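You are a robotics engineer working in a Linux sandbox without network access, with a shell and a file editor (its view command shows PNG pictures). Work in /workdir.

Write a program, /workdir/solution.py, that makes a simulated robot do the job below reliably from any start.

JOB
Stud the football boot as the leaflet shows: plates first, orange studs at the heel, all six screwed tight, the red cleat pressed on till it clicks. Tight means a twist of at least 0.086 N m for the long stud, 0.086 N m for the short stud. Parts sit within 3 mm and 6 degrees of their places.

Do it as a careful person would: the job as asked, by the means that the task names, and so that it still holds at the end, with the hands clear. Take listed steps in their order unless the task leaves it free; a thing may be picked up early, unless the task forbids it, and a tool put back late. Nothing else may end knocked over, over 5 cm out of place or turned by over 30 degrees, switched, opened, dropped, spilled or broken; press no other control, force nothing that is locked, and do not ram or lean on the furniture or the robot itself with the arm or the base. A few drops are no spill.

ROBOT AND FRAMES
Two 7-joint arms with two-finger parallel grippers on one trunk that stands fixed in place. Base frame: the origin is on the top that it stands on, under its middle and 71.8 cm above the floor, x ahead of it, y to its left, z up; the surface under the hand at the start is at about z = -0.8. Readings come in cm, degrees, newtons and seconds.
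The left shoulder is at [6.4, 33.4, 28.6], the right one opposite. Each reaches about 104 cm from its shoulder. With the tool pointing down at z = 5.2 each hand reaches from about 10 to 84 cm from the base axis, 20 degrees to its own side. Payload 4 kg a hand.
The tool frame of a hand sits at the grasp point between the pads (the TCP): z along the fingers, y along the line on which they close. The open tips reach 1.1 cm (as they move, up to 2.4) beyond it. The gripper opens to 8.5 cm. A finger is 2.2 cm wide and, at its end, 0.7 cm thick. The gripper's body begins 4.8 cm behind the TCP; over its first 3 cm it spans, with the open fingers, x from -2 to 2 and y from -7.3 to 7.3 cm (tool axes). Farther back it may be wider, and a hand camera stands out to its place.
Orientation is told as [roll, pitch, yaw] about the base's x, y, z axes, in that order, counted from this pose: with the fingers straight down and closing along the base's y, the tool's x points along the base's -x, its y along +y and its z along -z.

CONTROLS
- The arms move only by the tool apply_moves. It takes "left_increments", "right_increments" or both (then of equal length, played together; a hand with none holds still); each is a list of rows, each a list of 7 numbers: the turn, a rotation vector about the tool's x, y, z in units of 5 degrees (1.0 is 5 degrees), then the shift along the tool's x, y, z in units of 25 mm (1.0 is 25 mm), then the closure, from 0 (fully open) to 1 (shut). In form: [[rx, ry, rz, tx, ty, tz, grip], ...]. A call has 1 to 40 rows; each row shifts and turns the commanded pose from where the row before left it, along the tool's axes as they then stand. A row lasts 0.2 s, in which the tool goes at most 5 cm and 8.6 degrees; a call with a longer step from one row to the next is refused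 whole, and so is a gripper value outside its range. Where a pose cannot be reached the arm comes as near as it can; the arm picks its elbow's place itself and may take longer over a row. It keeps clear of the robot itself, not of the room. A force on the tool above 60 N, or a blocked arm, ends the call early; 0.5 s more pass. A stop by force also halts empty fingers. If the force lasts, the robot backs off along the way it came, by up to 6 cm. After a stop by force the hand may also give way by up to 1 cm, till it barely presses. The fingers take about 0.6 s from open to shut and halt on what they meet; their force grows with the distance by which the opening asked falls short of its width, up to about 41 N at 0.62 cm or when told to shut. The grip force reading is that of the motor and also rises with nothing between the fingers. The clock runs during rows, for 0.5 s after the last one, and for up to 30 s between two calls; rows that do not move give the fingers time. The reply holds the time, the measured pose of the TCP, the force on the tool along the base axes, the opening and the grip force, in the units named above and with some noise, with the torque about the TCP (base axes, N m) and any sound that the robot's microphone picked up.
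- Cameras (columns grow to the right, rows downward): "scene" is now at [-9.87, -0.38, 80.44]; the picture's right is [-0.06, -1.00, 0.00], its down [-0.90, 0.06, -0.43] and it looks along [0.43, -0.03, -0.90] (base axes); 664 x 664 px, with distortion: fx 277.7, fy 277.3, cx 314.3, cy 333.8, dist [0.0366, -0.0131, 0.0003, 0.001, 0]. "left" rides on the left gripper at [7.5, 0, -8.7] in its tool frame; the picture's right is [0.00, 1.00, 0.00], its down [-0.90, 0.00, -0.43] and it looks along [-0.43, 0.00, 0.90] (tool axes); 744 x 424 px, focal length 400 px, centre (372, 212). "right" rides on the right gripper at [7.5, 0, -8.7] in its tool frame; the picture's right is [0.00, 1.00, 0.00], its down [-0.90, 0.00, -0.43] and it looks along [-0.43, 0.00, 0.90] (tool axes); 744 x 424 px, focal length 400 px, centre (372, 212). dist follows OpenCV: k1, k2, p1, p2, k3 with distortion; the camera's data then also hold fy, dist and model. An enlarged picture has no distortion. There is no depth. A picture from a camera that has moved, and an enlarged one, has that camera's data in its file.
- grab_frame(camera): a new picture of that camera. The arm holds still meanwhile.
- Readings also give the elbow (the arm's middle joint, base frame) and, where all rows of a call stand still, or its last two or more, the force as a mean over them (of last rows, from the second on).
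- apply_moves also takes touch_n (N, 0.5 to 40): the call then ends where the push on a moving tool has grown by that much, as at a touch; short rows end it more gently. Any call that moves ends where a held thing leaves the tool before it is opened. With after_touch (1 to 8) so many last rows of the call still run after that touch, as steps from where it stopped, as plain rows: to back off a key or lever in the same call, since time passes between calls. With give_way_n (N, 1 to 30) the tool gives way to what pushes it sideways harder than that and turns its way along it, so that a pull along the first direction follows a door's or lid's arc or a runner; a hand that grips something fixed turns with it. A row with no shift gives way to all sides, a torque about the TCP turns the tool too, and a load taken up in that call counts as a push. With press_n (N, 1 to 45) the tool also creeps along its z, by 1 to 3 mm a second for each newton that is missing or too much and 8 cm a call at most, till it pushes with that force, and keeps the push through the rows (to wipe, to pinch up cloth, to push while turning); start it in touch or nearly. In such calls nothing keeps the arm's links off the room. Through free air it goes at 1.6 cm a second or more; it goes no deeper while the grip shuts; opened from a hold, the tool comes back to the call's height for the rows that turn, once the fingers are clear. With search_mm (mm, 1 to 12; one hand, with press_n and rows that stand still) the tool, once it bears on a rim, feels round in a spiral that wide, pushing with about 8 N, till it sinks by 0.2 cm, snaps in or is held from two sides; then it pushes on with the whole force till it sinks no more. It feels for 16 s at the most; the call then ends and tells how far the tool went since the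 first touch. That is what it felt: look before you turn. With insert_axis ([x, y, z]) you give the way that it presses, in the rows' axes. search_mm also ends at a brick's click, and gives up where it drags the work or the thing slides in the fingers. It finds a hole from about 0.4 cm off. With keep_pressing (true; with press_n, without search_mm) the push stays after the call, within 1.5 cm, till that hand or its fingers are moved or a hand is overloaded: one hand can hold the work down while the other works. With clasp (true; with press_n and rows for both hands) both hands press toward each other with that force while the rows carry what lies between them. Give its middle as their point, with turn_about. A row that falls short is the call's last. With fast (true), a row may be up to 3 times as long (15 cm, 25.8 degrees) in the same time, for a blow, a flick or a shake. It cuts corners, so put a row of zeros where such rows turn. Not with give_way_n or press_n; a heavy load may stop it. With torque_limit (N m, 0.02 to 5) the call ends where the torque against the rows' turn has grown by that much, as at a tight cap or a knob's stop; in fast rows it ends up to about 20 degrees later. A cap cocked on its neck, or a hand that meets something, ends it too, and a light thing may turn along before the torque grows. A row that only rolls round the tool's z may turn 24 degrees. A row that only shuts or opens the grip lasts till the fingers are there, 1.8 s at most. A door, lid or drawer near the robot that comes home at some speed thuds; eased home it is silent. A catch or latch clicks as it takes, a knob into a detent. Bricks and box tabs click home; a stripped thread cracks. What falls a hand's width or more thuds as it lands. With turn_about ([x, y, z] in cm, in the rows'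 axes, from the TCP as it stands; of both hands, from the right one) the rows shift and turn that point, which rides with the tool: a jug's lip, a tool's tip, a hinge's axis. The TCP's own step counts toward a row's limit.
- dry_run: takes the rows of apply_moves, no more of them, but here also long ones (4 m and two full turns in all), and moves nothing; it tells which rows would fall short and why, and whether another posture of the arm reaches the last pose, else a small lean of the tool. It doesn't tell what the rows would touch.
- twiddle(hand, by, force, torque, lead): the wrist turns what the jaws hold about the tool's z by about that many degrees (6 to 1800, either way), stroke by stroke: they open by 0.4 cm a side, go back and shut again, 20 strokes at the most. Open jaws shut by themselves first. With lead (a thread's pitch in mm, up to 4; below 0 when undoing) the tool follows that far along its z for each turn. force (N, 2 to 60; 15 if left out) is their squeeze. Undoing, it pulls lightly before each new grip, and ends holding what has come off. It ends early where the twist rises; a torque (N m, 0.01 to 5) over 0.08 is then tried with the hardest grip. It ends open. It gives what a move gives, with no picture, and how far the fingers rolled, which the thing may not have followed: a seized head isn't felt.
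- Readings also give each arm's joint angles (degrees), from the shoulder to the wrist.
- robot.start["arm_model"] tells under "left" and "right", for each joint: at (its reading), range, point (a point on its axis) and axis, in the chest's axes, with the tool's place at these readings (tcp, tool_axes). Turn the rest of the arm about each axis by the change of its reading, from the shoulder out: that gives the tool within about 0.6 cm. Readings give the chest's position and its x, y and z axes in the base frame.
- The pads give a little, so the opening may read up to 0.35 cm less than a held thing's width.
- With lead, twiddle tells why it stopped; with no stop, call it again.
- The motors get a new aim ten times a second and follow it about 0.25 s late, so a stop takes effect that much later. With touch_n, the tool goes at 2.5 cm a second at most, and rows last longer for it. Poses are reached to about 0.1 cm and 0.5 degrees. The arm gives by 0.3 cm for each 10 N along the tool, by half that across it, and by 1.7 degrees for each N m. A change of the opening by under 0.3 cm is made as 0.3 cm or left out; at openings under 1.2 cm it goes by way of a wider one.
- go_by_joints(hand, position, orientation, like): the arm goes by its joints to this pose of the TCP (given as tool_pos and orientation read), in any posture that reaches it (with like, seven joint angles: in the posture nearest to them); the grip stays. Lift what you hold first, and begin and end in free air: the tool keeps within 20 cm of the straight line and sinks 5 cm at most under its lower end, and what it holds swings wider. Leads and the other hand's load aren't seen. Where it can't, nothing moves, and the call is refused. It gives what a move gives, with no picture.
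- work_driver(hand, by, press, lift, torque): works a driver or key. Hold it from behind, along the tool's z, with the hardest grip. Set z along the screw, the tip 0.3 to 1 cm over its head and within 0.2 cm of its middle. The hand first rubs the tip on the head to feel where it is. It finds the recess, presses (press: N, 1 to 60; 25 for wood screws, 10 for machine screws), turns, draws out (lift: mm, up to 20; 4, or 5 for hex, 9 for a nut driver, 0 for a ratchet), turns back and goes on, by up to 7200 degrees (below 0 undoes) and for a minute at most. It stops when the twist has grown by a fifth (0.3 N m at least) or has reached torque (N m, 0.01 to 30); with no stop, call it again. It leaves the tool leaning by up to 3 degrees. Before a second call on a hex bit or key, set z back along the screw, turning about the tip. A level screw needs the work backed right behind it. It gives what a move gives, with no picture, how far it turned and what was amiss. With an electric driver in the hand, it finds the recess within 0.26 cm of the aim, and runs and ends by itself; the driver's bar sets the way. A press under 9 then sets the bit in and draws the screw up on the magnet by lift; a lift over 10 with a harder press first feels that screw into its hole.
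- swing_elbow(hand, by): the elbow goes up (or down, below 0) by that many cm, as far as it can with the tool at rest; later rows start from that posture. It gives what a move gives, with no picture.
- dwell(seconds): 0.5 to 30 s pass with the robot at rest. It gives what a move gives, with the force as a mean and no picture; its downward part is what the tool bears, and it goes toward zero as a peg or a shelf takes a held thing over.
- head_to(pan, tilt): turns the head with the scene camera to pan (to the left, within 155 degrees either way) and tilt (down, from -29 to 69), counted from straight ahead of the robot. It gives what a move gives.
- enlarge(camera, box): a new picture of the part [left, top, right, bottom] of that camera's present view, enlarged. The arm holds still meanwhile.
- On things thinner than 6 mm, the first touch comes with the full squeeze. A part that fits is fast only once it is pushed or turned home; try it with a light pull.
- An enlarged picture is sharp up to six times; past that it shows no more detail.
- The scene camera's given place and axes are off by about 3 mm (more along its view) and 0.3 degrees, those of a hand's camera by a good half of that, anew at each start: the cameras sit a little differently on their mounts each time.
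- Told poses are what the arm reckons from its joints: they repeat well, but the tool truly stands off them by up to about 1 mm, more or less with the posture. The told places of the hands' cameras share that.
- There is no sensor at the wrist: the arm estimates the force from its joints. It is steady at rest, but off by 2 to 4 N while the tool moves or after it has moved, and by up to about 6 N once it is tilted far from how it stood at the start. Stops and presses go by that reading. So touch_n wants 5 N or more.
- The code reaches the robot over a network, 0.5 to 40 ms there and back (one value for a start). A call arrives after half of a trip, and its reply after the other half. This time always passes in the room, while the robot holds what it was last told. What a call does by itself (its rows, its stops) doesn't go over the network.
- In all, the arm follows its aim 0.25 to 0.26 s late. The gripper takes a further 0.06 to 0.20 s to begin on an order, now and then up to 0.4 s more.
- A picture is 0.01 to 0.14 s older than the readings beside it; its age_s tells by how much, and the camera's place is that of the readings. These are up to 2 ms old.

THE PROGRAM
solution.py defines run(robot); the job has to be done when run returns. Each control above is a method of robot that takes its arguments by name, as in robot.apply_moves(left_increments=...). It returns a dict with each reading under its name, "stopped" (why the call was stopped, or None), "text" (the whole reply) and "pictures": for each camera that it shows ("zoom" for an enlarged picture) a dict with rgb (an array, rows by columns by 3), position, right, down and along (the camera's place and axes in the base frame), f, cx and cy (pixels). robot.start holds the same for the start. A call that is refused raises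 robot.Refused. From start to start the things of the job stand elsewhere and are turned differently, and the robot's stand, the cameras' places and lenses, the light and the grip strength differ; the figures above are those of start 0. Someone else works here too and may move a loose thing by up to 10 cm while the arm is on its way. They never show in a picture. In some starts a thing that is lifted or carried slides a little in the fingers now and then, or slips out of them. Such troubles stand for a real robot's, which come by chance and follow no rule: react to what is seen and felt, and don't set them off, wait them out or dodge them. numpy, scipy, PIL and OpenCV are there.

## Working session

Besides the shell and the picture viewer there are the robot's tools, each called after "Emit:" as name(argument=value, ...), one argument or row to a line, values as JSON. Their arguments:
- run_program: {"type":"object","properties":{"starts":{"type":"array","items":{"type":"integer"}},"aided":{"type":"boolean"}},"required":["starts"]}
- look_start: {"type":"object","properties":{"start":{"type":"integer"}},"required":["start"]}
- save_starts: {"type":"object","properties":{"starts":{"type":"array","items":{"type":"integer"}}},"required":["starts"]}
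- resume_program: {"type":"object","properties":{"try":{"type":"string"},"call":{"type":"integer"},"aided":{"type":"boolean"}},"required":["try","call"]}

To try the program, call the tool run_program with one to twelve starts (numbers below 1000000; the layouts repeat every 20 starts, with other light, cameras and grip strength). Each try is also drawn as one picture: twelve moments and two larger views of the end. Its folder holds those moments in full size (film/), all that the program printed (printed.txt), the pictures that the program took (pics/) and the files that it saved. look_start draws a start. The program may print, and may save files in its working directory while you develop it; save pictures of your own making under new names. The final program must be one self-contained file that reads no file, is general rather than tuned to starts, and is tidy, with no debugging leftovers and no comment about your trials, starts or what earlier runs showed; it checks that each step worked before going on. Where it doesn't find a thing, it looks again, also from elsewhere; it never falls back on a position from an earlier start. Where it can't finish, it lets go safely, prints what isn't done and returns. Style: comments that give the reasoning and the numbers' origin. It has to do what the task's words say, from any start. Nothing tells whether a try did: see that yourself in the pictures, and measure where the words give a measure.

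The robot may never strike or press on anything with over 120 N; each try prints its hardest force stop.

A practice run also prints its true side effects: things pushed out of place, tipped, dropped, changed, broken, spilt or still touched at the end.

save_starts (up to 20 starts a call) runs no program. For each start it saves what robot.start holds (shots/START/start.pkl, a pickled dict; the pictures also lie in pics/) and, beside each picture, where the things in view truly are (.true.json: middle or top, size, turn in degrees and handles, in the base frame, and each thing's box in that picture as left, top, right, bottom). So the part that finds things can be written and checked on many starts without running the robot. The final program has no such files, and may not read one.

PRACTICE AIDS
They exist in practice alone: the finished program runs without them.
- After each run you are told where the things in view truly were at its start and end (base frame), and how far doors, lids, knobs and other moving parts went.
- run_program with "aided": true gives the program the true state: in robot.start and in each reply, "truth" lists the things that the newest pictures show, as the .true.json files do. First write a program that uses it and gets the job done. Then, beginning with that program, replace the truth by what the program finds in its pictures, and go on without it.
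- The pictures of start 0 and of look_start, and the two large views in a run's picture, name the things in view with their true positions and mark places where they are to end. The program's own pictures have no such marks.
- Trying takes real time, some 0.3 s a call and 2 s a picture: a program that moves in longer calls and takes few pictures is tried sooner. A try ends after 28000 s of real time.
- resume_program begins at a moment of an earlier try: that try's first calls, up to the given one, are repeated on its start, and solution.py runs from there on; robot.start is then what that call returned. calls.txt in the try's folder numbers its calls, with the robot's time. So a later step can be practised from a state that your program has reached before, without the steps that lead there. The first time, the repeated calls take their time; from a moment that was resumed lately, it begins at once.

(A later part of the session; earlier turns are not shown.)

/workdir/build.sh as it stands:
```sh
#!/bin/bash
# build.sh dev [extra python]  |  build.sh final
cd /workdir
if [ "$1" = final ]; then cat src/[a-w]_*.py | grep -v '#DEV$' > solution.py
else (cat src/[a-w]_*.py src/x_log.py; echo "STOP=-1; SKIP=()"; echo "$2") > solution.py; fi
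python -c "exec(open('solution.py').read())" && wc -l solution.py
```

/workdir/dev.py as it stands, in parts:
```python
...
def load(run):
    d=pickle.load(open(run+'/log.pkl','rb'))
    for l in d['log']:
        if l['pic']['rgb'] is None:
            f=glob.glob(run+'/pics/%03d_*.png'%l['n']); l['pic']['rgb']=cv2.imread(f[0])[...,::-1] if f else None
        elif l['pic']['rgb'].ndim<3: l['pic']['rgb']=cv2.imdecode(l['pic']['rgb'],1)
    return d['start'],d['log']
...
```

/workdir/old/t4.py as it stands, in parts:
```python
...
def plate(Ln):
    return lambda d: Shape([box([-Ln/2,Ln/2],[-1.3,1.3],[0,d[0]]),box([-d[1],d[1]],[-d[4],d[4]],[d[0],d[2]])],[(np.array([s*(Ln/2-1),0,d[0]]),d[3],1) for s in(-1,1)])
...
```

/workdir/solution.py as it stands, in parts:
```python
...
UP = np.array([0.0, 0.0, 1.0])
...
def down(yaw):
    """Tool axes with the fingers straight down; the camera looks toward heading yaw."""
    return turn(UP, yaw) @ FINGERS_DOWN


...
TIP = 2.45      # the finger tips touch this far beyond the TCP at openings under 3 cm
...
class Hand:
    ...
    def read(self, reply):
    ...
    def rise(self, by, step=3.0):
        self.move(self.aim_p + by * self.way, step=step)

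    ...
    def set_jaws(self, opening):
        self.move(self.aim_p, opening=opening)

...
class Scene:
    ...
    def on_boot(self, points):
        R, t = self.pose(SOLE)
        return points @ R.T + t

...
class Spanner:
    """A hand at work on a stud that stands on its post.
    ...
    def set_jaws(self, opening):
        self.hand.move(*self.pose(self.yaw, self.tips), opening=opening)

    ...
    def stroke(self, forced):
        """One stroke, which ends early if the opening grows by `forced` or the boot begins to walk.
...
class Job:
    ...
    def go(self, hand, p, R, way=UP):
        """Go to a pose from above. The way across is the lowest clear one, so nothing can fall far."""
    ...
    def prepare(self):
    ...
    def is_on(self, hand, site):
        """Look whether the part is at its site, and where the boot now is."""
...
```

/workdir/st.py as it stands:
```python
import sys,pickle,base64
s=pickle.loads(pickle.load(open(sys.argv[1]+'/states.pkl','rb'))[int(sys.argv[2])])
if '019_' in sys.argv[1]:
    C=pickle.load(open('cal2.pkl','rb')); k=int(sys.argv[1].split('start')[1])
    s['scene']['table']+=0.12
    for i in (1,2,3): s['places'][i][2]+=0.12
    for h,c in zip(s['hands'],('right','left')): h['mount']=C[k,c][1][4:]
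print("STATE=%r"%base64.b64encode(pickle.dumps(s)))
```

```bash
cd /workdir && grep -l "twiddle\|torque_limit" runs/*/calls.txt | head; cat > t62.py <<'E'
import re,glob,sys,numpy as np
for r in sorted(glob.glob('runs/034_*')):
    T={int(l.split()[0]):l for l in open(r+'/trace.txt')}
    S=[l for l in open(r+'/notes.txt') if ' stroke ' in l or ' SITE ' in l]+['0 SITE ']; rows=[]; k=0
    for a in S:
        if ' SITE ' in a:
            if rows:
                k+=1
                if k<5:
                    tot=rows[0][0]; out=[]
                    for p,q in zip(rows,rows[1:]):
                        cmd=q[0]-p[0]; d=(p[1]-q[1]-cmd+180)%360-180+cmd; tot+=d; out.append((tot,q))
                    n=rows[-1][4]; t=T[n].split()
                    if out: print(k,r[5:],t[3],rows[-1][5],t[6],t[8],t[10],' | '.join('%d %s %.2f,%.2f'%(t_,''.join(str(int(round((g-1.6)/0.033))) for g in q[2][-8:]),*q[3][:2]) for t_,q in out[-1:]))
            rows=[]; continue
        m=re.search(r'stroke (\d+) \[(.*?)\] (\S+) \[(.*?)\].* (\[.*?\]) y(\S+)',a)
        rows.append((int(m[1]),float(m[6]),eval('['+m[2]+']'),np.array(m[4].split(),float),int(a.split()[0]),m[5].replace(' ','')))
E
python t62.py | sort; python - <<'E'
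import pickle
d=pickle.load(open('/workdir/runs/035_start301/log.pkl','rb'))
for t in d['log'][-1]['truth']: print(t)
E
```

```text
runs/006_start0/calls.txt
runs/008_start0/calls.txt
1 034_start301 r [20.9,11.8,16.2] [-0.1,0.2,-18.3] [-0.3,2.9,1.1] 0.06 2172 65225 -0.01,0.08
1 034_start303 r [18.7,13.6,16.3] [-0.2,0.0,7.6] [-1.5,1.0,0.4] 0.17 2174 245 -0.05,0.01
1 034_start307 r [28.2,11.0,15.7] [0.2,-0.1,-26.6] [-1.2,3.8,1.0] 0.18 2179 22225 0.05,0.06
1 034_start309 r [28.6,8.2,16.3] [-0.2,0.1,-17.4] [0.8,0.5,0.5] 0.09 2173 1224 0.03,0.08
1 034_start310 r [21.4,4.9,15.8] [0.0,0.3,-21.8] [0.3,2.6,0.0] 0.15 2172 42225 -0.03,0.10
1 034_start313 r [22.0,4.9,16.0] [-0.2,0.1,-22.8] [-0.9,-0.3,0.0] 0.2 2174 33346 -0.01,0.02
1 034_start314 r [26.2,14.4,15.7] [0.3,0.3,-22.6] [0.3,3.8,1.1] 0.48 2192 66425 -0.02,0.16
1 034_start315 r [24.8,15.8,16.1] [0.0,0.1,-9.5] [-1.6,0.2,0.5] 0.27 2175 2225 -0.05,0.06
1 034_start316 r [22.6,13.9,16.2] [0.3,0.0,-8.2] [2.2,2.6,-0.1] 0.09 2179 6325 0.03,0.06
1 034_start317 r [20.8,6.7,15.7] [0.0,0.0,-9.4] [-2.5,1.6,-1.1] 0.12 2178 2245 -0.08,0.09
1 034_start318 r [24.3,16.0,16.0] [-0.1,0.1,2.0] [-0.4,1.8,0.5] 0.24 2183 246 -0.12,0.11
1 034_start319 r [23.1,14.8,16.1] [0.0,-0.3,-30.7] [0.8,3.8,1.9] 0.37 2208 111225 -0.04,0.04
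2 034_start301 r [24.8,12.3,16.2] [0.1,0.2,-10.9] [1.0,3.9,-0.2] 0.03 2187 1224 0.00,0.12
2 034_start303 r [22.7,13.5,16.3] [0.0,0.3,14.7] [0.6,0.2,0.4] 0.13 2176 25 -0.02,0.01
2 034_start307 r [32.1,10.9,15.7] [0.0,0.1,-30.4] [0.8,3.8,1.0] 0.35 2191 22235 -0.01,0.09
2 034_start309 r [32.5,8.2,16.3] [-0.1,0.0,-21.5] [1.6,1.7,0.2] 0.08 2186 1124 0.00,0.09
2 034_start310 r [25.3,5.1,15.8] [-0.1,0.3,108.4] [2.3,0.5,0.1] 0.27 2160 11111224 0.04,0.00
2 034_start313 r [25.9,5.5,16.0] [0.1,0.2,-26.6] [0.7,1.9,1.1] 0.48 2181 31334 -0.00,0.08
2 034_start314 r [30.2,14.4,15.7] [-0.1,0.1,-26.5] [1.9,3.4,1.6] 0.44 2178 22224 -0.02,0.10
2 034_start315 r [28.7,16.4,16.1] [0.1,0.3,-13.1] [0.0,0.5,2.0] 0.26 2181 2235 -0.04,0.07
2 034_start316 r [26.6,14.3,16.2] [-0.1,0.0,10.5] [0.4,-0.3,-2.4] 0.03 2187 25 -0.02,-0.05
2 034_start317 r [24.8,6.8,15.7] [-0.1,0.0,-24.9] [0.3,1.6,-2.7] 0.12 2176 22245 -0.05,0.10
2 034_start318 r [28.2,16.1,16.0] [0.3,0.3,-24.1] [-0.3,2.7,1.1] 0.31 2176 22245 -0.07,0.09
2 034_start319 r [27.0,14.9,16.1] [-0.1,-0.3,-23.7] [1.0,-0.7,-1.0] 0.25 2168 65225 0.02,-0.00
3 034_start301 r [21.0,-0.1,16.0] [0.0,-0.2,-153.0] [-0.1,-3.1,0.3] -0.08 2173 22225 0.01,-0.01
3 034_start303 r [17.3,1.5,16.0] [-0.2,-0.2,-148.3] [-1.7,-0.9,1.8] 0.17 2184 2245 -0.05,-0.02
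3 034_start307 r [27.2,-1.0,15.5] [-0.1,0.1,-169.6] [0.1,1.7,0.9] 0.09 2181 222236 -0.02,-0.05
3 034_start309 r [27.7,-3.8,16.0] [-0.3,0.2,-146.8] [1.2,0.7,0.1] 0.11 2173 1124 0.03,-0.04
3 034_start310 r [21.3,-7.3,15.6] [-0.1,-0.1,-142.5] [1.4,0.4,1.7] 0.17 2175 2246 0.03,0.00
3 034_start313 r [22.5,-7.2,15.7] [-0.2,-0.4,-128.5] [-1.4,-1.8,0.3] 0.13 2171 335 -0.03,-0.04
3 034_start314 r [25.2,2.5,15.4] [-0.1,-0.2,-136.0] [1.7,0.6,-0.4] 0.47 2170 225 -0.00,-0.02
3 034_start315 r [25.0,3.4,15.9] [0.6,-0.5,-173.4] [-1.4,-7.3,5.8] 0.15 2187 5553235 -0.00,-0.27
3 034_start316 r [22.0,2.1,15.9] [0.0,0.1,-167.9] [1.9,-3.1,-0.3] -0.07 2181 652225 0.04,-0.09
3 034_start317 r [19.9,-5.3,15.4] [0.2,-0.2,-157.8] [-2.4,2.2,-1.3] 0.11 2167 22246 -0.08,-0.03
3 034_start318 r [23.4,3.9,15.8] [0.0,0.0,-157.2] [-0.7,-3.4,1.5] 0.11 2178 21224 -0.01,-0.04
3 034_start319 r [22.5,2.7,15.8] [-0.1,-0.3,-144.6] [-2.6,-3.3,7.2] 0.36 2183 1223 -0.10,-0.09
4 034_start301 r [26.5,0.3,16.0] [0.1,0.1,-142.1] [1.0,-2.2,0.8] 0.02 2174 2246 0.07,-0.05
4 034_start303 r [22.8,1.2,16.0] [0.3,0.1,-159.8] [2.5,-0.7,0.9] 0.1 2172 64225 0.10,-0.10
4 034_start307 r [32.7,-1.1,15.5] [0.1,0.0,-135.9] [2.7,-0.8,1.1] 0.22 2175 225 0.08,-0.02
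4 034_start309 r [33.1,-3.9,16.0] [0.3,0.1,-146.5] [2.9,0.0,-0.5] 0.01 2298 1225 -0.02,-0.01
4 034_start310 r [26.9,-7.1,15.6] [0.3,0.1,-176.7] [0.5,-6.3,1.6] 0.13 2193 2222245 0.02,-0.15
4 034_start313 r [28.0,-6.7,15.7] [0.0,0.4,-129.1] [3.6,-1.1,0.4] 0.26 2169 335 0.11,0.04
4 034_start314 r [30.7,2.3,15.4] [-0.2,0.1,-146.8] [5.5,-1.9,-0.5] 0.44 2177 2224 0.05,-0.03
4 034_start315 r [30.4,3.9,15.9] [-0.1,-0.1,-174.0] [0.6,-5.1,-0.2] 0.18 2198 3222225 0.02,-0.06
4 034_start316 r [27.4,2.1,15.9] [-0.2,0.0,-156.4] [0.0,-1.1,-1.6] -0.08 2184 11225 0.03,-0.05
4 034_start317 r [25.4,-5.4,15.4] [0.1,0.0,-157.6] [2.0,-2.0,-1.6] 0.38 2185 11224 0.05,-0.03
4 034_start318 r [28.9,3.8,15.8] [0.0,0.2,-146.2] [0.2,-1.3,0.5] 0.14 2171 2245 0.04,-0.04
4 034_start319 r [27.9,2.7,15.8] [0.1,0.2,-167.5] [1.5,-2.2,2.0] 0.27 2201 222123 0.08,-0.05
{'name': 'football boot', 'centre': [23.4, 1.1, 7.9], 'size': [25.4, 12.0, 16.2], 'yaw': -88.0, 'tilt': 0, 'foot_top_z': [-0.1, 16.0]}
{'name': 'black stud plate', 'centre': [22.9, 9.8, 15.4], 'size': [2.6, 5.9, 1.1], 'yaw': -88.0, 'tilt': 0, 'foot_top_z': [14.8, 15.9]}
{'name': 'blue stud plate', 'centre': [23.5, -2.2, 15.4], 'size': [2.6, 7.4, 1.1], 'yaw': -88.0, 'tilt': 0, 'foot_top_z': [14.8, 15.9]}
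{'name': 'green stud plate', 'centre': [23.8, -7.7, 15.4], 'size': [2.6, 6.2, 1.1], 'yaw': -86.0, 'tilt': 0, 'foot_top_z': [14.8, 15.9]}
{'name': 'long stud', 'centre': [25.0, 10.0, 16.2], 'size': [1.8, 1.8, 2.0], 'yaw': -30.0, 'tilt': 0, 'foot_top_z': [15.2, 17.2]}
{'name': 'long stud', 'centre': [21.1, 9.8, 16.2], 'size': [1.8, 1.8, 2.0], 'yaw': -122.0, 'tilt': 0, 'foot_top_z': [15.2, 17.2]}
{'name': 'short stud', 'centre': [26.2, -2.0, 16.0], 'size': [1.8, 1.8, 1.5], 'yaw': -58.0, 'tilt': 0, 'foot_top_z': [15.2, 16.7]}
{'name': 'short stud', 'centre': [25.8, -7.6, 16.0], 'size': [1.8, 1.8, 1.5], 'yaw': 20.0, 'tilt': 0, 'foot_top_z': [15.2, 16.7]}
{'name': 'short stud', 'centre': [21.7, -7.8, 16.0], 'size': [1.8, 1.8, 1.5], 'yaw': 114.0, 'tilt': 0, 'foot_top_z': [15.2, 16.7]}
{'name': 'short stud', 'centre': [20.8, -2.2, 16.0], 'size': [1.8, 1.8, 1.5], 'yaw': -121.0, 'tilt': 0, 'foot_top_z': [15.2, 16.7]}
{'name': 'centre cleat', 'centre': [23.3, 2.3, 15.7], 'size': [2.2, 2.2, 1.6], 'yaw': 177.0, 'tilt': 0, 'foot_top_z': [14.9, 16.5]}
{'name': 'boot stud board', 'centre': [28.6, -20.7, 0.3], 'size': [19.0, 20.0, 0.8], 'yaw': -86.0, 'tilt': 0, 'foot_top_z': [-0.1, 0.7]}
{'name': 'lamp head', 'centre': [62.1, 48.9, 34.2], 'handles': [[63.8, 49.7, 36.8]], 'moves': 'turns', 'axis': [0.33, -0.95, 0.0], 'pivot': [69.4, 54.5, 38.6], 'now': 0.1, 'shut_open': [0.0, 30.0]}
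{'name': 'lamp switch', 'centre': [67.0, 51.4, 41.5], 'handles': [[67.1, 51.5, 41.6]], 'moves': 'turns', 'axis': [0.53, 0.28, 0.8], 'pivot': [66.3, 51.1, 40.5], 'now': 60.0, 'shut_open': [0.0, 60.0]}
{'name': 'football boot leaflet', 'centre': [51.6, -24.3, 13.1], 'size': [42.0, 19.3, 26.5], 'yaw': -88.0, 'tilt': 0, 'foot_top_z': [-0.1, 26.4]}
{'name': 'stud plate board', 'centre': [26.2, 25.7, 0.9], 'size': [15.0, 20.0, 2.0], 'yaw': -88.0, 'tilt': 0, 'foot_top_z': [-0.1, 1.9]}
```

```bash
cd /workdir && grep -n "stroke\|SITE" runs/034_start309/notes.txt | awk '/SITE/{k++} k==8' | cut -c1-230; grep -h "twiddle\|torque_limit" runs/00[68]_start0/calls.txt | cut -c1-200 | head -30; ls runs/006_start0 runs/008_start0; cut -c1-420 runs/006_start0/printed.txt | head -60
```

```text
223:722 1305s SITE second short stud on the blue plate
245:770 1384s stroke 270 [1.68, 1.68] 18.1 [0.02 0.01 0.04] [-1.6 0.2 -2.1] short [33.1, -3.8, 16.5] y-21.0 t0
246:775 1399s stroke 540 [1.68, 1.64] 18.7 [0. 0.04 0.03] [ 0.9 0.1 -1.3] short [33.1, -3.8, 16.4] y70.0 t0
247:780 1414s stroke 810 [1.64, 1.64] 19.1 [ 0.01 -0. -0.03] [-1.3 0.6 0.1] short [33.1, -3.8, 16.3] y159.0 t0
248:786 1427s stroke 945 [1.8, 1.8] 22.6 [ 0. 0.02 -0.01] [2.4 2. 0.7] short [33.1, -3.8, 16.3] y25.0 t0
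249:791 1439s stroke 1080 [1.8, 1.8] 22.8 [ 0.02 0.02 -0.01] [2.4 1.9 0.6] short [33.1, -3.8, 16.3] y-109.0 t0
250:796 1452s stroke 1215 [1.8, 1.8] 22.7 [-0.01 0.06 0.01] [-0.6 2.3 -0.6] short [33.1, -3.8, 16.2] y117.0 t0
251:801 1463s stroke 1350 [1.8, 1.8] 26.1 [ 0.01 -0. 0. ] [ 1. 0.5 -0.6] short [33.1, -3.8, 16.2] y-18.0 t0
252:806 1476s stroke 1485 [1.8, 1.76] 23.2 [ 0.01 -0.01 0. ] [ 1.8 1.8 -1.6] short [33.1, -3.8, 16.2] y-151.0 t0
253:811 1487s stroke 1620 [1.76, 1.76] 26.6 [-0.01 0.02 0.01] [ 1.6 2.2 -1.5] short [33.1, -3.8, 16.2] y75.0 t0
254:816 1500s stroke 1755 [1.76, 1.76] 26.5 [-0.02 0.05 0.04] [0.1 2.5 2.9] short [33.1, -3.8, 16.1] y-59.0 t0
255:821 1512s stroke 1890 [1.76, 1.76] 22.7 [-0.01 0.06 -0.02] [ 0.8 2.1 -0.5] short [33.1, -3.8, 16.1] y168.0 t0
256:837 1534s stroke 2025 [1.76, 1.76, 1.76, 1.76, 1.76, 1.76, 1.76, 1.76, 1.76, 1.76, 1.72, 1.68, 1.68] 21.5 [-0.03 0.06 -0.02] [ 1.4 1.2 -0.7] short [33.1, -3.8, 16.1] y43.0 t0
257:853 1556s stroke 2160 [1.68, 1.68, 1.68, 1.68, 1.68, 1.68, 1.68, 1.68, 1.68, 1.68, 1.68, 1.68, 1.68] 22.1 [-0.01 0.03 -0.04] [ 0.6 0. -0.6] short [33.1, -3.8, 16.0] y-91.0 t0
258:869 1578s stroke 2295 [1.64, 1.64, 1.64, 1.64, 1.64, 1.64, 1.64, 1.64, 1.64, 1.64, 1.64, 1.64, 1.64] 29.2 [-0.03 0.05 0.03] [-0.5 1.9 -0.2] short [33.1, -3.8, 16.0] y134.0 t0
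259:876 1589s stroke 2329 [1.64, 1.68, 1.68, 1.76] 24.8 [-0.02 -0.01 0. ] [ 2.9 0. -0.5] short [33.1, -3.9, 16.0] y111.0 t0
36 93.5 s twiddle
38 121.9 s twiddle
40 141.2 s twiddle
42 171.2 s twiddle
49 114.6 s twiddle
50 116.7 s twiddle
51 118.7 s twiddle
52 120.8 s twiddle
53 122.8 s twiddle
54 124.8 s twiddle
55 126.9 s twiddle
runs/006_start0:
calls.txt
film
film.png
log.pkl
pics
printed.txt
solution.py

runs/008_start0:
calls.txt
film
film.png
log.pkl
pics
printed.txt
solution.py
travel [28. 48. 38.][-35.  -7.   0.  99.  -0.  87. 145.] 4.0 left [28.0, 47.98, 38.01] [0.0, 0.0, 70.2] F [0.0, 1.0, -2.0] T [0.03, 0.04, 0.08] gap 8.53 0.1 q [-29.9, -6.6, 4.0, 99.2, 0.5, 87.4, 143.7] None []
travel [25. 15. 30.][68. 29.  0. 69. -0. 82. 27.] 13.7 right [24.93, 14.99, 30.02] [0.1, -0.2, -84.9] F [-0.5, 0.7, -1.2] T [-0.09, -0.16, -0.11] gap 8.53 0.1 q [66.8, 29.3, -2.9, 68.7, 1.6, 82.2, 25.6] None []
move [22.2 27.3 20. ] 15.8 right [22.15, 27.3, 19.97] [0.1, 0.0, -85.0] F [0.2, 1.2, -1.5] T [-0.36, -0.04, -0.18] gap 8.53 0.0 q [74.4, 48.5, -1.4, 51.7, 1.2, 79.8, 19.5] None []
move [22.2 27.3  8. ] 17.7 right [22.13, 27.27, 7.98] [0.1, 0.0, -85.0] F [1.6, 0.1, -1.1] T [-0.04, 0.14, -0.01] gap 8.53 0.0 q [74.1, 54.6, -1.9, 62.0, 1.9, 63.4, 19.0] None []
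move [22.2 27.3  8. ] 19.7 right [22.12, 27.27, 7.99] [0.1, 0.0, -85.0] F [1.6, 0.0, -1.1] T [-0.03, 0.13, -0.01] gap 2.56 0.1 q [74.1, 54.6, -1.9, 62.1, 1.9, 63.4, 19.0] None []
move [22.2  27.3   4.05] 21.0 right [22.18, 27.31, 4.11] [0.1, 0.1, -85.0] F [0.5, 2.1, -0.2] T [-0.16, 0.12, 0.05] gap 2.56 0.4 q [73.9, 57.5, -2.1, 63.6, 2.1, 58.9, 18.9] None []
move [22.22 27.29  3.99] 22.1 right [22.18, 27.3, 4.11] [0.1, 0.1, -85.0] F [0.4, 2.2, -0.2] T [-0.17, 0.09, 0.05] gap 2.56 0.1 q [73.9, 57.5, -2.1, 63.6, 2.1, 58.9, 18.9] None []
move [22.24 27.29  3.93] 23.3 right [22.19, 27.3, 4.11] [0.0, 0.1, -85.0] F [0.1, 1.0, 1.8] T [-0.18, 0.09, 0.06] gap 2.6 0.2 q [73.9, 57.5, -2.1, 63.5, 2.1, 58.9, 18.9] None []
move [22.24 27.29  3.93] 25.8 right [22.22, 27.27, 4.16] [0.0, 0.2, -85.0] F [-0.1, 1.2, 2.0] T [-0.21, 0.06, 0.09] gap 0.8 40.6 q [73.8, 57.4, -2.1, 63.7, 2.0, 58.8, 19.0] None []
move [22.2 27.3 24. ] 28.2 right [22.14, 27.24, 23.99] [0.0, 0.2, -85.0] F [-0.2, 1.1, 0.0] T [-0.11, -0.04, -0.07] gap 0.8 41.1 q [74.3, 47.3, -1.4, 46.6, 1.0, 85.9, 19.7] None []
move [24.06 -8.36 24.  ] 31.5 right [24.01, -8.39, 23.99] [0.0, 0.1, -92.9] F [-0.6, 2.0, -1.2] T [-0.23, -0.13, 0.01] gap 0.8 41.1 q [53.6, 4.3, 0.1, 115.4, -0.1, 60.2, 33.7] None []
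move [24.06 -8.36 18.8 ] 32.9 right [24.01, -8.45, 18.8] [0.0, 0.1, -92.9] F [0.4, 0.8, -3.0] T [-0.02, -0.07, -0.14] gap 0.8 40.8 q [53.1, 8.9, -0.4, 121.5, 0.0, 49.5, 33.7] None []
move [24.11 -8.27 18.8 ] 34.0 right [24.06, -8.33, 18.77] [0.0, 0.1, -92.9] F [-0.4, 0.7, -3.6] T [-0.05, -0.17, -0.11] gap 0.8 40.8 q [53.1, 9.1, -0.4, 121.4, 0.0, 49.5, 33.6] None []
move [24.11 -8.3  18.83] 35.1 right [24.06, -8.33, 18.78] [0.0, 0.1, -92.9] F [-0.4, 0.7, -3.5] T [-0.05, -0.15, -0.13] gap 0.8 40.8 q [53.1, 9.1, -0.4, 121.4, 0.0, 49.5, 33.6] None []
   TRUE [([24.1, -8.3, 16.1], -93.0, 0, [15.6, 16.7])]
move [24.11 -8.3  17.03] 38.1 right [24.02, -8.36, 17.11] [-0.1, 0.0, -92.9] F [-0.8, 1.2, 1.7] T [-0.26, -0.05, 0.05] gap 0.8 40.5 q [56.0, 10.8, 3.0, 123.2, -0.9, 46.0, 34.6] None []
   TRUE [([24.0, -8.4, 14.7], -93.0, 0, [14.2, 15.3])]
move [24.02 -8.36 17.11] 40.1 right [24.04, -8.32, 17.09] [-0.1, 0.0, -92.9] F [0.1, 0.1, -0.5] T [-0.12, -0.12, -0.03] gap 1.36 0.0 q [56.0, 10.9, 2.9, 123.2, -0.9, 46.0, 34.6] None []
move [24.02 -8.36 23.11] 41.6 right [24.05, -8.29, 23.09] [-0.1, 0.0, -92.9] F [-1.7, 1.6, 0.1] T [-0.35, -0.27, -0.14] gap 1.4 0.0 q [55.7, 5.1, 2.4, 116.4, -0.4, 58.5, 34.0] None []
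   TRUE [([24.1, -8.4, 14.7], -93.0, 0, [14.2, 15.3])]
travel [ 29.45 -23.47  25.  ][ 22.  -3.   0. 121.  -0.  62. 127.] 47.1 right [29.43, -23.48, 25.02] [0.1, 0.2, -31.3] F [-1.0, 1.7, -2.0] T [-0.35, -0.13, 0.08] gap 1.4 0.1 q [22.8, -3.5, 1.2, 121.2, -0.2, 62.3, 127.2] None []
move [ 29.45 -23.47   6.  ] 49.4 right [29.46, -23.45, 6.02] [0.1, 0.2, -31.3] F [1.6, 0.2, -0.5] T [-0.13, 0.19, -0.07] gap 3.28 0.0 q [21.4, 23.4, -0.2, 140.7, -0.4, 15.9, 127.5] None []
move [ 29.45 -23.47   2.6 ] 50.8 right [29.5, -23.47, 2.64] [0.1, 0.2, -31.3] F [0.7, 2.0, -1.0] T [-0.3, -0.01, -0.05] gap 3.28 0.1 q [21.2, 30.7, -0.4, 142.2, 0.2, 7.1, 126.9] None []
move [ 29.4  -23.47   2.56] 51.9 right [29.4, -23.46, 2.64] [0.1, 0.1, -31.3] F [0.5, 2.2, -1.2] T [-0.33, -0.02, -0.06] gap 3.28 0.0 q [21.3, 30.6, -0.4, 142.4, 0.2, 7.0, 126.8] None []
move [ 29.45 -23.48   2.52] 53.0 right [29.49, -23.47, 2.53] [0.1, 0.2, -31.3] F [-0.2, 2.6, -1.3] T [-0.44, -0.13, -0.15] gap 3.28 0.1 q [21.2, 30.9, -0.4, 142.2, 0.3, 6.9, 126.9] None []
move [ 29.45 -23.48   2.52] 55.4 right [29.49, -23.47, 2.53] [0.1, 0.1, -30.8] F [-0.2, 3.1, -0.9] T [-0.49, -0.13, -0.1] gap 1.81 41.1 q [21.2, 30.9, -0.5, 142.2, 0.5, 6.9, 127.1] None []
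move [ 29.45 -23.48  22.52] 57.7 right [29.43, -23.48, 22.62] [0.1, 0.2, -30.7] F [-0.3, 2.1, -2.6] T [-0.36, -0.11, 0.01] gap 1.81 40.6 q [17.9, -1.4, -3.6, 124.3, -0.4, 57.1, 128.0] None []
   TRUE [([29.4, -23.5, 20.8], 149.0, 0, [20.1, 21.6])]
move [26.16 -8.47 22.  ] 60.3 right [26.17, -8.48, 22.07] [-0.2, 0.3, -93.0] F [-0.5, 1.8, -0.1] T [-0.28, -0.04, -0.07] gap 1.81 40.4 q [44.2, 7.6, -6.6, 115.7, 0.7, 56.5, 36.0] None []
move [26.16 -8.47 18.5 ] 61.7 right [26.17, -8.48, 18.58] [0.2, 0.0, -93.0] F [0.5, 2.3, -0.5] T [-0.33, -0.03, -0.05] gap 1.81 40.3 q [44.6, 10.9, -6.8, 119.6, 1.8, 49.4, 34.6] None []
move [26.14 -8.46 18.42] 62.8 right [26.18, -8.49, 18.5] [0.2, 0.0, -93.0] F [0.1, 3.0, -0.6] T [-0.45, -0.07, -0.1] gap 1.81 40.8 q [44.6, 11.0, -6.8, 119.7, 1.8, 49.2, 34.6] None []
move [26.12 -8.43 18.42] 64.0 right [26.18, -8.48, 18.51] [0.2, 0.0, -93.0] F [0.0, 3.0, -0.5] T [-0.43, -0.09, -0.1] gap 1.81 41.0 q [44.6, 11.0, -6.8, 119.7, 1.8, 49.2, 34.6] None []
   TRUE [([26.2, -8.4, 16.7], 87.0, 0, [15.9, 17.4])]
move [26.12 -8.43 16.82] 66.0 right [26.12, -8.47, 17.61] [0.1, 0.0, -93.0] F [0.9, 1.6, 0.4] T [-0.3, 0.29, 0.01] gap 1.81 40.8 q [44.7, 11.9, -6.8, 120.7, 2.0, 47.4, 34.3] stopped in row 8 (right hand): the force on the tool changed by as much as was asked; the commanded pose now lies on the row's line, as far along as the tool got ["stopped in row 8 (right hand): the force on the tool changed by as much as was ask
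   TRUE [([26.2, -8.5, 15.8], 87.0, 0, [15.0, 16.5])]
twiddle 93.5 right [26.05, -8.65, 17.84] [0.1, 0.1, 59.1] F [-0.8, 2.2, -1.5] T [-0.3, -0.16, -0.05] gap 2.76 0.1 q [63.3, 11.3, 15.4, 121.1, -4.1, 48.2, -166.4] None ['fingers rolled: 240.0', 'strokes: 5']
   TRUE [([26.1, -8.7, 15.7], 172.0, 0, [15.0, 16.5])]
twiddle 121.9 right [26.07, -8.68, 17.76] [0.2, 0.0, 179.0] F [-0.8, 2.0, 0.5] T [-0.33, -0.1, -0.07] gap 2.56 0.1 q [43.6, 11.8, -7.9, 120.6, 2.4, 48.0, -53.9] None ['fingers rolled: 240.0', 'strokes: 3']
   TRUE [([26.1, -8.7, 15.7], -68.0, 0, [14.9, 16.4])]
twiddle 141.2 right [26.06, -8.73, 17.75] [0.3, 0.4, 118.5] F [-0.1, 1.5, -1.6] T [-0.21, -0.07, -0.08] gap 2.56 0.0 q [50.7, 11.5, 0.3, 120.7, 0.2, 48.2, -112.0] None ['fingers rolled: 240.0', 'strokes: 3']
   TRUE [([26.1, -8.8, 15.6], 51.0, 0, [14.9, 16.4])]
twiddle 171.2 right [26.08, -8.83, 17.72] [0.2, -0.5, -121.0] F [-0.7, 1.6, -2.3] T [-0.28, -0.2, -0.01] gap 2.56 0.0 q [31.4, 12.9, -22.3, 120.1, 6.8, 48.5, 1.2] None ['fingers rolled: 240.0', 'strokes: 3']
   TRUE [([26.1, -8.9, 15.6], 171.0, 0, [14.8, 16.3])]
move [26.08 -8.83 23.72] 172.7 right [26.05, -8.86, 23.72] [0.2, -0.4, -121.0] F [-0.3, 1.6, -1.6] T [-0.39, -0.05, -0.13] gap 0.0 33.0 q [29.6, 7.2, -23.0, 113.4, 3.4, 60.5, 4.8] None []
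   TRUE [([26.1, -8.9, 15.6], 172.0, 0, [14.8, 16.3])]
travel [ 38.9  -25.66  24.  ][ 12.   9.   0. 111.  -0.  61. 108.] 178.7 right [38.89, -25.69, 23.98] [0.0, -0.1, -60.0] F [-2.2, 1.8, 0.4] T [-0.29, -0.3, -0.08] gap 0.0 33.0 q [10.4, 8.5, -2.2, 110.5, 0.4, 60.9, 107.1] None []
move [ 38.9  -25.66   6.  ] 181.0 right [38.88, -25.65, 6.0] [0.0, -0.1, -60.1] F [-0.6, 0.5, 0.3] T [0.01, -0.15, -0.04] gap 3.4 0.1 q [11.7, 28.9, -0.9, 126.0, 1.2, 25.1, 106.3] None []
move [ 38.9  -25.66   2.55] 182.4 right [38.9, -25.63, 2.56] [0.0, -0.1, -60.1] F [0.5, 1.0, -0.6] T [-0.28, 0.05, -0.02] gap 3.4 0.0 q [11.8, 34.4, -0.9, 127.1, 1.8, 18.4, 105.7] None []
move [ 38.9  -25.69   2.54] 183.5 right [38.9, -25.74, 2.56] [0.0, -0.1, -60.1] F [0.8, 0.9, -0.5] T [-0.23, 0.05, -0.01] gap 3.4 0.0 q [11.6, 34.4, -0.9, 127.2, 1.9, 18.4, 105.8] None []
move [ 38.9  -25.61   2.53] 184.6 right [38.93, -25.62, 2.54] [0.0, -0.1, -60.1] F [0.9, 1.4, -1.3] T [-0.32, 0.13, 0.0] gap 3.4 0.1 q [11.8, 34.4, -0.9, 127.1, 1.8, 18.4, 105.7] None []
move [ 38.9  -25.61   2.53] 186.8 right [38.93, -25.62, 2.54] [0.0, -0.1, -60.1] F [0.8, 1.3, -1.1] T [-0.32, 0.11, 0.02] gap 2.16 40.8 q [11.8, 34.4, -0.9, 127.1, 1.8, 18.4, 105.7] None []
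move [ 38.9  -25.61  22.53] 189.1 right [38.88, -25.58, 22.59] [0.0, -0.1, -60.0] F [0.3, 1.0, -2.7] T [-0.16, 0.06, -0.01] gap 2.16 40.8 q [10.7, 9.6, -2.2, 112.2, 0.5, 58.2, 106.9] None []
move [24.58  1.63 22.  ] 192.3 right [24.53, 1.64, 21.98] [0.0, 0.0, -60.0] F [-1.0, -0.2, -1.6] T [0.01, -0.16, 0.0] gap 2.16 40.5 q [48.9, 17.9, -16.5, 103.1, 5.8, 59.9, 52.4] None []
move [24.58  1.63 18.  ] 193.6 right [24.54, 1.6, 18.03] [0.0, 0.0, -60.0] F [0.1, 1.0, 0.1] T [-0.14, -0.14, -0.14] gap 2.16 40.7 q [49.3, 21.0, -16.2, 107.2, 7.2, 52.8, 51.1] None []
move [24.62  1.67 17.97] 194.7 right [24.53, 1.72, 18.02] [0.0, 0.0, -60.0] F [-0.3, 0.5, -0.1] T [-0.1, -0.19, -0.13] gap 2.16 40.8 q [49.4, 21.1, -16.2, 107.0, 7.2, 52.9, 51.0] None []
move [24.66  1.58 17.95] 195.9 right [24.65, 1.59, 17.92] [0.0, 0.0, -60.0] F [0.0, 0.2, 0.3] T [-0.12, -0.09, -0.06] gap 2.16 40.7 q [49.2, 21.2, -16.2, 107.2, 7.3, 52.7, 51.1] None []
   TRUE [([24.7, 1.6, 16.1], 40.0, 0, [15.3, 16.9])]
move [24.66  1.58 16.55] 198.1 right [24.65, 1.62, 17.34] [0.0, 0.0, -60.0] F [0.1, -0.5, 0.4] T [-0.03, 0.06, -0.11] gap 2.16 41.1 q [49.3, 21.8, -16.2, 107.6, 7.5, 51.7, 50.9] stopped in row 8 (right hand): the force on the tool changed by as much as was asked; the commanded pose now lies on the row's line, as far along as the tool got ["stopped in row 8 (right hand): the force on the tool changed by as much as was
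   TRUE [([24.7, 1.6, 15.6], 40.0, 0, [14.8, 16.4])]
move [24.65  1.62 17.34] 200.0 right [24.68, 1.66, 17.34] [0.1, 0.1, -60.0] F [-1.0, -0.9, 10.2] T [-0.12, 0.09, -0.11] gap 2.16 40.7 q [49.3, 21.7, -16.2, 107.7, 7.6, 51.5, 50.9] None []
```

```bash
cd /workdir && cat > e12.py <<'E'
def exp(J):
    J.prepare(); sc=J.scene; r,l=J.hands
    def tr(site):
        T=J.robot.truth; b=[t for t in T if t['name']=='football boot']; g=[t for t in T if t['name'].startswith(site.plate.name[:4])]
        s=min(T,key=lambda t:np.linalg.norm(t['centre']-sc.on_boot(site.at)-UP))
        return ' '.join(map(str,[b and (b[0]['centre'][:2],b[0]['yaw']),g and g[0]['yaw'],s['centre'],s['yaw']])).replace(', ',',')
    for k in (9,7):
        site=sc.sites[k]
        J.is_on(r,site); print('site',k,tr(site))
        r.set_jaws(Spanner.LOOSE); post=sc.on_boot(site.at); S=Spanner(r,sc,site); S.yaw=S.beside; S.swing=24.3; S.WALKED=9
        J.go(r,post+(TIP+3)*UP,down(S.yaw))
        for i in range(6 if k==9 else 3):
            g,w=S.stroke(0.065); print(g,r.squeeze,(r.p-r.aim_p)[:2],tr(site))
        r.rise(3)
Job.run=exp
E
./build.sh dev "$(python st.py runs/034_start301 1457)
$(cat e12.py)"; python -c "import ast;ast.parse(open('solution.py').read())"
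```

```text
2310 solution.py
```

Emit:
resume_program(
  try="034_start301",
  call=1457,
  aided=true,
)

```text
start 301: the program ran to its end; ended at 2529 s after 34 calls; force stops 0; side effects: none; picture: runs/036_start301/film.png
truly, at the start (base frame, cm): football boot middle [23.5, 3.1, 7.9], turned -85.0 degrees; black stud plate middle [26.3, 21.7, 2.4], turned -88.0 degrees; blue stud plate middle [31.1, 29.9, 2.4], turned -88.0 degrees; green stud plate middle [21.1, 29.5, 2.4], turned -88.0 degrees; long stud middle [27.6, -34.8, 0.9], turned -16.0 degrees; long stud middle [34.1, -14.6, 1.7], turned -85.0 degrees; short stud middle [23.0, -18.9, 1.4], turned -18.0 degrees; short stud middle [38.5, -31.7, 0.7], turned 170.0 degrees; short stud middle [25.4, -13.6, 1.4], turned 153.0 degrees; short stud middle [28.6, -21.1, 1.4], turned -85.0 degrees; centre cleat middle [33.5, -23.3, 1.5], turned -170.0 degrees; football boot leaflet middle [51.6, -24.3, 13.1], turned -88.0 degrees; right insole middle [58.7, 20.3, 0.5], turned 11.0 degrees; left insole middle [58.1, 21.1, 0.1], turned 13.0 degrees; boot stud board middle [28.6, -21.1, 0.3], turned -85.0 degrees; yellow toothbrush middle [50.7, 29.9, 0.6], turned 20.0 degrees
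truly, at the end (base frame, cm): football boot middle [22.8, 0.7, 7.9], turned -93.0 degrees; black stud plate middle [23.3, 9.4, 15.4], turned -93.0 degrees; blue stud plate middle [22.7, -2.6, 15.4], turned -93.0 degrees; green stud plate middle [22.5, -8.1, 15.4], turned -92.0 degrees; long stud middle [25.2, 9.4, 16.2], turned -35.0 degrees; long stud middle [21.3, 9.6, 16.2], turned -128.0 degrees; short stud middle [25.4, -2.7, 16.0], turned -63.0 degrees; short stud middle [24.5, -8.2, 16.0], turned 3.0 degrees; short stud middle [20.3, -8.0, 16.0], turned 109.0 degrees; short stud middle [20.0, -2.4, 16.0], turned -126.0 degrees; centre cleat middle [22.9, 1.9, 15.7], turned 172.0 degrees; boot stud board middle [28.6, -20.7, 0.3], turned -86.0 degrees; sticker middle [34.0, 7.0, -0.1], turned -76.0 degrees; football boot leaflet middle [51.6, -24.3, 13.1], turned -88.0 degrees; lamp head middle [62.1, 48.9, 34.2], turned to 0.1 degrees (shut 0.0, open 30.0); lamp switch middle [67.0, 51.4, 41.5], turned to 60.0 degrees (shut 0.0, open 60.0)
truly, parts that move: lamp head turns from 0 (shut) to 30 (open) degrees: 0.1 at the start, 0.1 to 0.1 on the way, 0.1 at the end; lamp switch turns from 0 (shut) to 60 (open) degrees: 60 at the start, 60 to 60 on the way, 60 at the end
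site 9 ([23.4,1.1],-88.0) -86.0 [25.8,-7.6,16.0] 20.0
[1.8, 1.8, 1.76, 1.67, 1.76] 0.2 [-0.02 -0.48] ([23.5,0.6],-88.0) -87.0 [26.0,-8.1,16.0] 14.0
[1.76, 1.8, 1.76, 1.67, 1.67] 0.0 [ 0.05 -0.81] ([23.3,0.5],-90.0) -88.0 [25.5,-8.3,16.0] 3.0
[1.64, 1.73] 0.0 [ 0.11 -0.61] ([23.3,0.3],-91.0) -89.0 [25.3,-8.5,16.0] 2.0
e "solution.py", line 2228, in run
    Job(robot).run()
  File "solution.py", line 2308, in exp
    g,w=S.stroke(0.065); print(g,r.squeeze,(r.p-r.aim_p)[:2],tr(site))
  File "solution.py", line 1701, in stroke
    self.roll(-span / steps, PITCH * (site.to_go > 0))
  File "solution.py", line 1653, in roll
    raise Trouble(f"turning the {self.site.name} was stopped")
<run_path>.Trouble: turning the second short stud on the green plate was stopped

clock 2528.6 real 109 cpu 1
```

```bash
cd /workdir && cut -c1-330 runs/036_start301/trace.txt
```

```text
1458 2484.5 apply r 3  [26.54,-7.4,25.19] [-0.1,0.1,-176.2] F [-0.9,-0.8,0.3] T -0.12 g 2.32 0.1 q [39,7,-14,110,2,63,-50] short [25.8,-7.6,16.0] y20.0 t0 
1459 2485.8 apply r 4  [27.39,-6.48,25.17] [0.0,0.1,-176.2] F [-0.7,-1.2,1.6] T -0.03 g 2.32 0.0 q [39,9,-14,108,2,63,-50] short [25.8,-7.6,16.0] y20.0 t0 
1460 2487.3 apply r 2  [27.39,-6.49,25.18] [0.0,0.1,-176.2] F [-0.6,-1.2,1.6] T -0.05 g 8.48 0.0 q [39,9,-14,108,2,63,-50] short [25.8,-7.6,16.0] y20.0 t0 
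1461 enlarge right check short stud
1462 2489.2 apply r 2  [27.39,-6.49,25.17] [0.0,0.1,-176.2] F [-0.6,-1.2,1.5] T -0.05 g 2.36 0.0 q [39,9,-14,108,2,63,-50] short [25.8,-7.6,16.0] y20.0 t0 
1463 2490.5 apply r 4  [25.91,-7.62,25.16] [0.0,0.1,-177.6] F [0.0,0.1,0.5] T -0.14 g 2.36 0.2 q [39,6,-14,111,2,63,-51] short [25.8,-7.6,16.0] y20.0 t0 
1464 2491.6 apply r 3  [25.87,-7.67,20.6] [0.0,0.0,-177.5] F [-0.1,-1.3,0.4] T -0.07 g 2.36 0.0 q [40,10,-14,116,3,54,-53] short [25.8,-7.6,16.0] y20.0 t0 
1465 2492.6 apply r 2  [25.89,-7.68,20.64] [0.0,0.0,-177.6] F [0.0,-1.2,0.4] T -0.08 g 2.36 0.1 q [40,10,-14,116,3,54,-53] short [25.8,-7.6,16.0] y20.0 t0 
1466 2494.9 apply r 9  [26.24,-7.67,17.86] [0.0,0.0,-177.6] F [-0.7,-0.3,0.3] T -0.1 g 2.36 0.1 q [40,13,-14,119,4,48,-53] short [25.8,-7.6,16.0] y20.0 t0 
1467 2496.4 apply r 5  [26.19,-7.56,17.89] [0.1,0.1,-153.7] F [-0.8,-1.4,0.1] T -0.15 g 2.36 0.1 q [36,13,-18,119,6,49,-31] short [25.8,-7.6,16.0] y20.0 t0 
1468 2497.3 apply r 2  [26.19,-7.59,17.84] [0.1,0.0,-153.6] F [-0.5,-1.1,-0.3] T -0.19 g 1.8 20.1 q [36,13,-18,119,6,48,-31] short [25.9,-7.7,16.0] y20.0 t0 
1469 2498.4 apply r 3  [26.28,-7.81,17.74] [0.2,0.1,-165.5] F [0.9,-6.2,5.5] T -0.08 g 1.8 20.4 q [38,13,-16,119,5,48,-42] short [25.9,-7.9,16.0] y16.0 t0 
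1470 2499.5 apply r 3  [26.29,-7.94,17.75] [0.4,-0.1,-178.0] F [2.1,-6.0,1.3] T -0.16 g 1.76 19.4 q [40,13,-13,119,4,49,-54] short [25.9,-7.9,16.0] y16.0 t0 
1471 2500.6 apply r 3  [26.26,-8.04,17.76] [0.4,-0.1,170.4] F [-1.0,-7.2,1.4] T 0.02 g 1.67 17.1 q [41,13,-11,119,3,48,-64] short [25.9,-8.0,16.0] y15.0 t0 
1472 2502.2 apply r 3  [26.22,-8.14,17.73] [0.5,-0.2,158.1] F [0.1,-7.4,0.3] T 0.06 g 1.76 21.1 q [43,13,-9,119,2,49,-75] short [25.9,-8.0,16.0] y14.0 t0 
1473 2504.2 apply r 2  [26.2,-8.24,17.72] [0.5,-0.2,158.2] F [-1.6,-0.4,0.5] T -0.12 g 2.39 0.2 q [43,13,-9,120,3,49,-75] short [26.0,-8.1,16.0] y14.0 t0 
1474 2505.1 apply r 2  [26.2,-8.24,17.72] [0.5,-0.2,158.2] F [-1.6,-0.4,0.5] T -0.09 g 2.39 0.1 q [43,13,-9,120,3,49,-75] short [26.0,-8.1,16.0] y14.0 t0 
1475 2507.2 apply r 8  [26.23,-7.63,17.82] [0.2,-0.3,-153.5] F [0.0,-4.5,1.5] T -0.2 g 2.45 1.5 q [36,14,-18,119,6,49,-31] short [26.0,-8.1,16.0] y14.0 t0 
1476 2508.1 apply r 2  [26.37,-7.96,17.81] [0.5,-0.2,-153.3] F [4.3,-10.6,1.0] T -0.12 g 1.76 17.2 q [36,13,-18,119,6,49,-31] short [25.9,-8.1,16.0] y14.0 t0 
1477 2509.2 apply r 3  [26.24,-8.07,17.75] [0.7,-0.1,-165.5] F [2.5,-12.0,3.7] T -0.03 g 1.8 18.3 q [38,13,-16,119,5,49,-42] short [25.7,-8.2,16.0] y11.0 t0 
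1478 2510.4 apply r 3  [26.36,-8.2,17.76] [0.8,0.1,-177.7] F [2.5,-12.1,0.2] T -0.12 g 1.76 18.3 q [40,13,-13,119,5,49,-54] short [25.6,-8.2,16.0] y10.0 t0 
1479 2512.0 apply r 3  [26.37,-8.4,17.74] [1.1,0.1,170.2] F [3.9,-14.9,2.8] T -0.08 g 1.67 19.0 q [41,13,-11,119,4,49,-65] short [25.6,-8.3,16.0] y11.0 t0 
1480 2513.1 apply r 3  [26.22,-8.49,17.76] [1.2,0.0,158.3] F [1.5,-16.4,5.1] T 0.05 g 1.67 19.3 q [43,13,-9,119,3,49,-76] short [25.5,-8.2,16.0] y3.0 t0 
1481 2515.0 apply r 2  [26.26,-8.57,17.68] [1.2,0.1,158.6] F [-0.7,-0.4,0.9] T -0.16 g 2.32 0.0 q [43,13,-9,119,3,49,-75] short [25.5,-8.3,16.0] y3.0 t0 
1482 2515.9 apply r 2  [26.26,-8.58,17.68] [1.3,0.1,158.6] F [-0.7,-0.5,0.9] T -0.18 g 2.32 0.1 q [43,13,-9,119,3,49,-75] short [25.5,-8.3,16.0] y3.0 t0 
1483 2518.1 apply r 8  [26.16,-7.65,17.75] [0.1,-0.2,-153.4] F [-0.1,-4.5,1.0] T -0.1 g 2.36 2.8 q [36,14,-18,119,6,49,-31] short [25.5,-8.3,16.0] y4.0 t0 
1484 2519.2 apply r 2  [26.35,-7.97,17.73] [0.5,-0.3,-153.6] F [2.8,-10.8,1.0] T -0.04 g 1.64 17.0 q [36,14,-18,119,6,49,-31] short [25.5,-8.4,16.0] y4.0 t0 
1485 2520.3 apply r 3  [26.31,-8.13,17.72] [0.7,-0.5,-165.6] F [2.2,-12.4,0.6] T 0.07 g 1.73 18.6 q [38,13,-16,119,5,49,-42] short [25.2,-8.4,16.0] y2.0 t0 
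1486 2522.7 apply r 2  [26.33,-8.19,17.7] [0.7,-0.5,-165.4] F [-0.9,-1.4,0.4] T -0.16 g 2.32 0.0 q [38,13,-16,119,5,49,-42] short [25.3,-8.5,16.0] y2.0 t0 
1487 2523.6 apply r 2  [26.33,-8.2,17.7] [0.7,-0.5,-165.4] F [-0.9,-1.3,0.4] T -0.15 g 2.32 0.0 q [38,13,-16,119,5,49,-42] short [25.3,-8.5,16.0] y2.0 t0 
1488 2524.7 apply r 3  [26.19,-7.71,17.77] [-0.1,-0.4,-153.3] F [0.0,-3.1,2.1] T -0.2 g 2.39 2.0 q [36,14,-18,119,5,49,-30] short [25.3,-8.5,16.0] y2.0 t0 
1489 2525.6 apply r 2  [26.36,-7.99,17.76] [0.9,-0.1,-153.4] F [4.3,-10.8,1.7] T -0.03 g 1.64 20.2 q [36,14,-18,119,6,49,-32] short [25.2,-8.5,16.0] y4.0 t0 
1490 2526.7 apply r 3  [26.28,-8.15,17.75] [0.6,-0.4,-165.2] F [3.0,-14.9,2.4] T -0.03 g 1.67 20.4 q [38,13,-16,119,5,49,-41] short [25.0,-8.5,16.0] y-4.0 t0 
1491 2528.6 apply r 3  [26.47,-7.56,17.84] [-0.1,0.1,-177.7] F [-1.0,-0.3,0.5] T -0.08 g 1.12 0.0 q [40,13,-14,119,4,48,-53] short [24.5,-8.2,16.0] y3.0 t0 ['stopped in row 3 (right hand): the held thing left the tool; the commanded pose is now the measured one']
```

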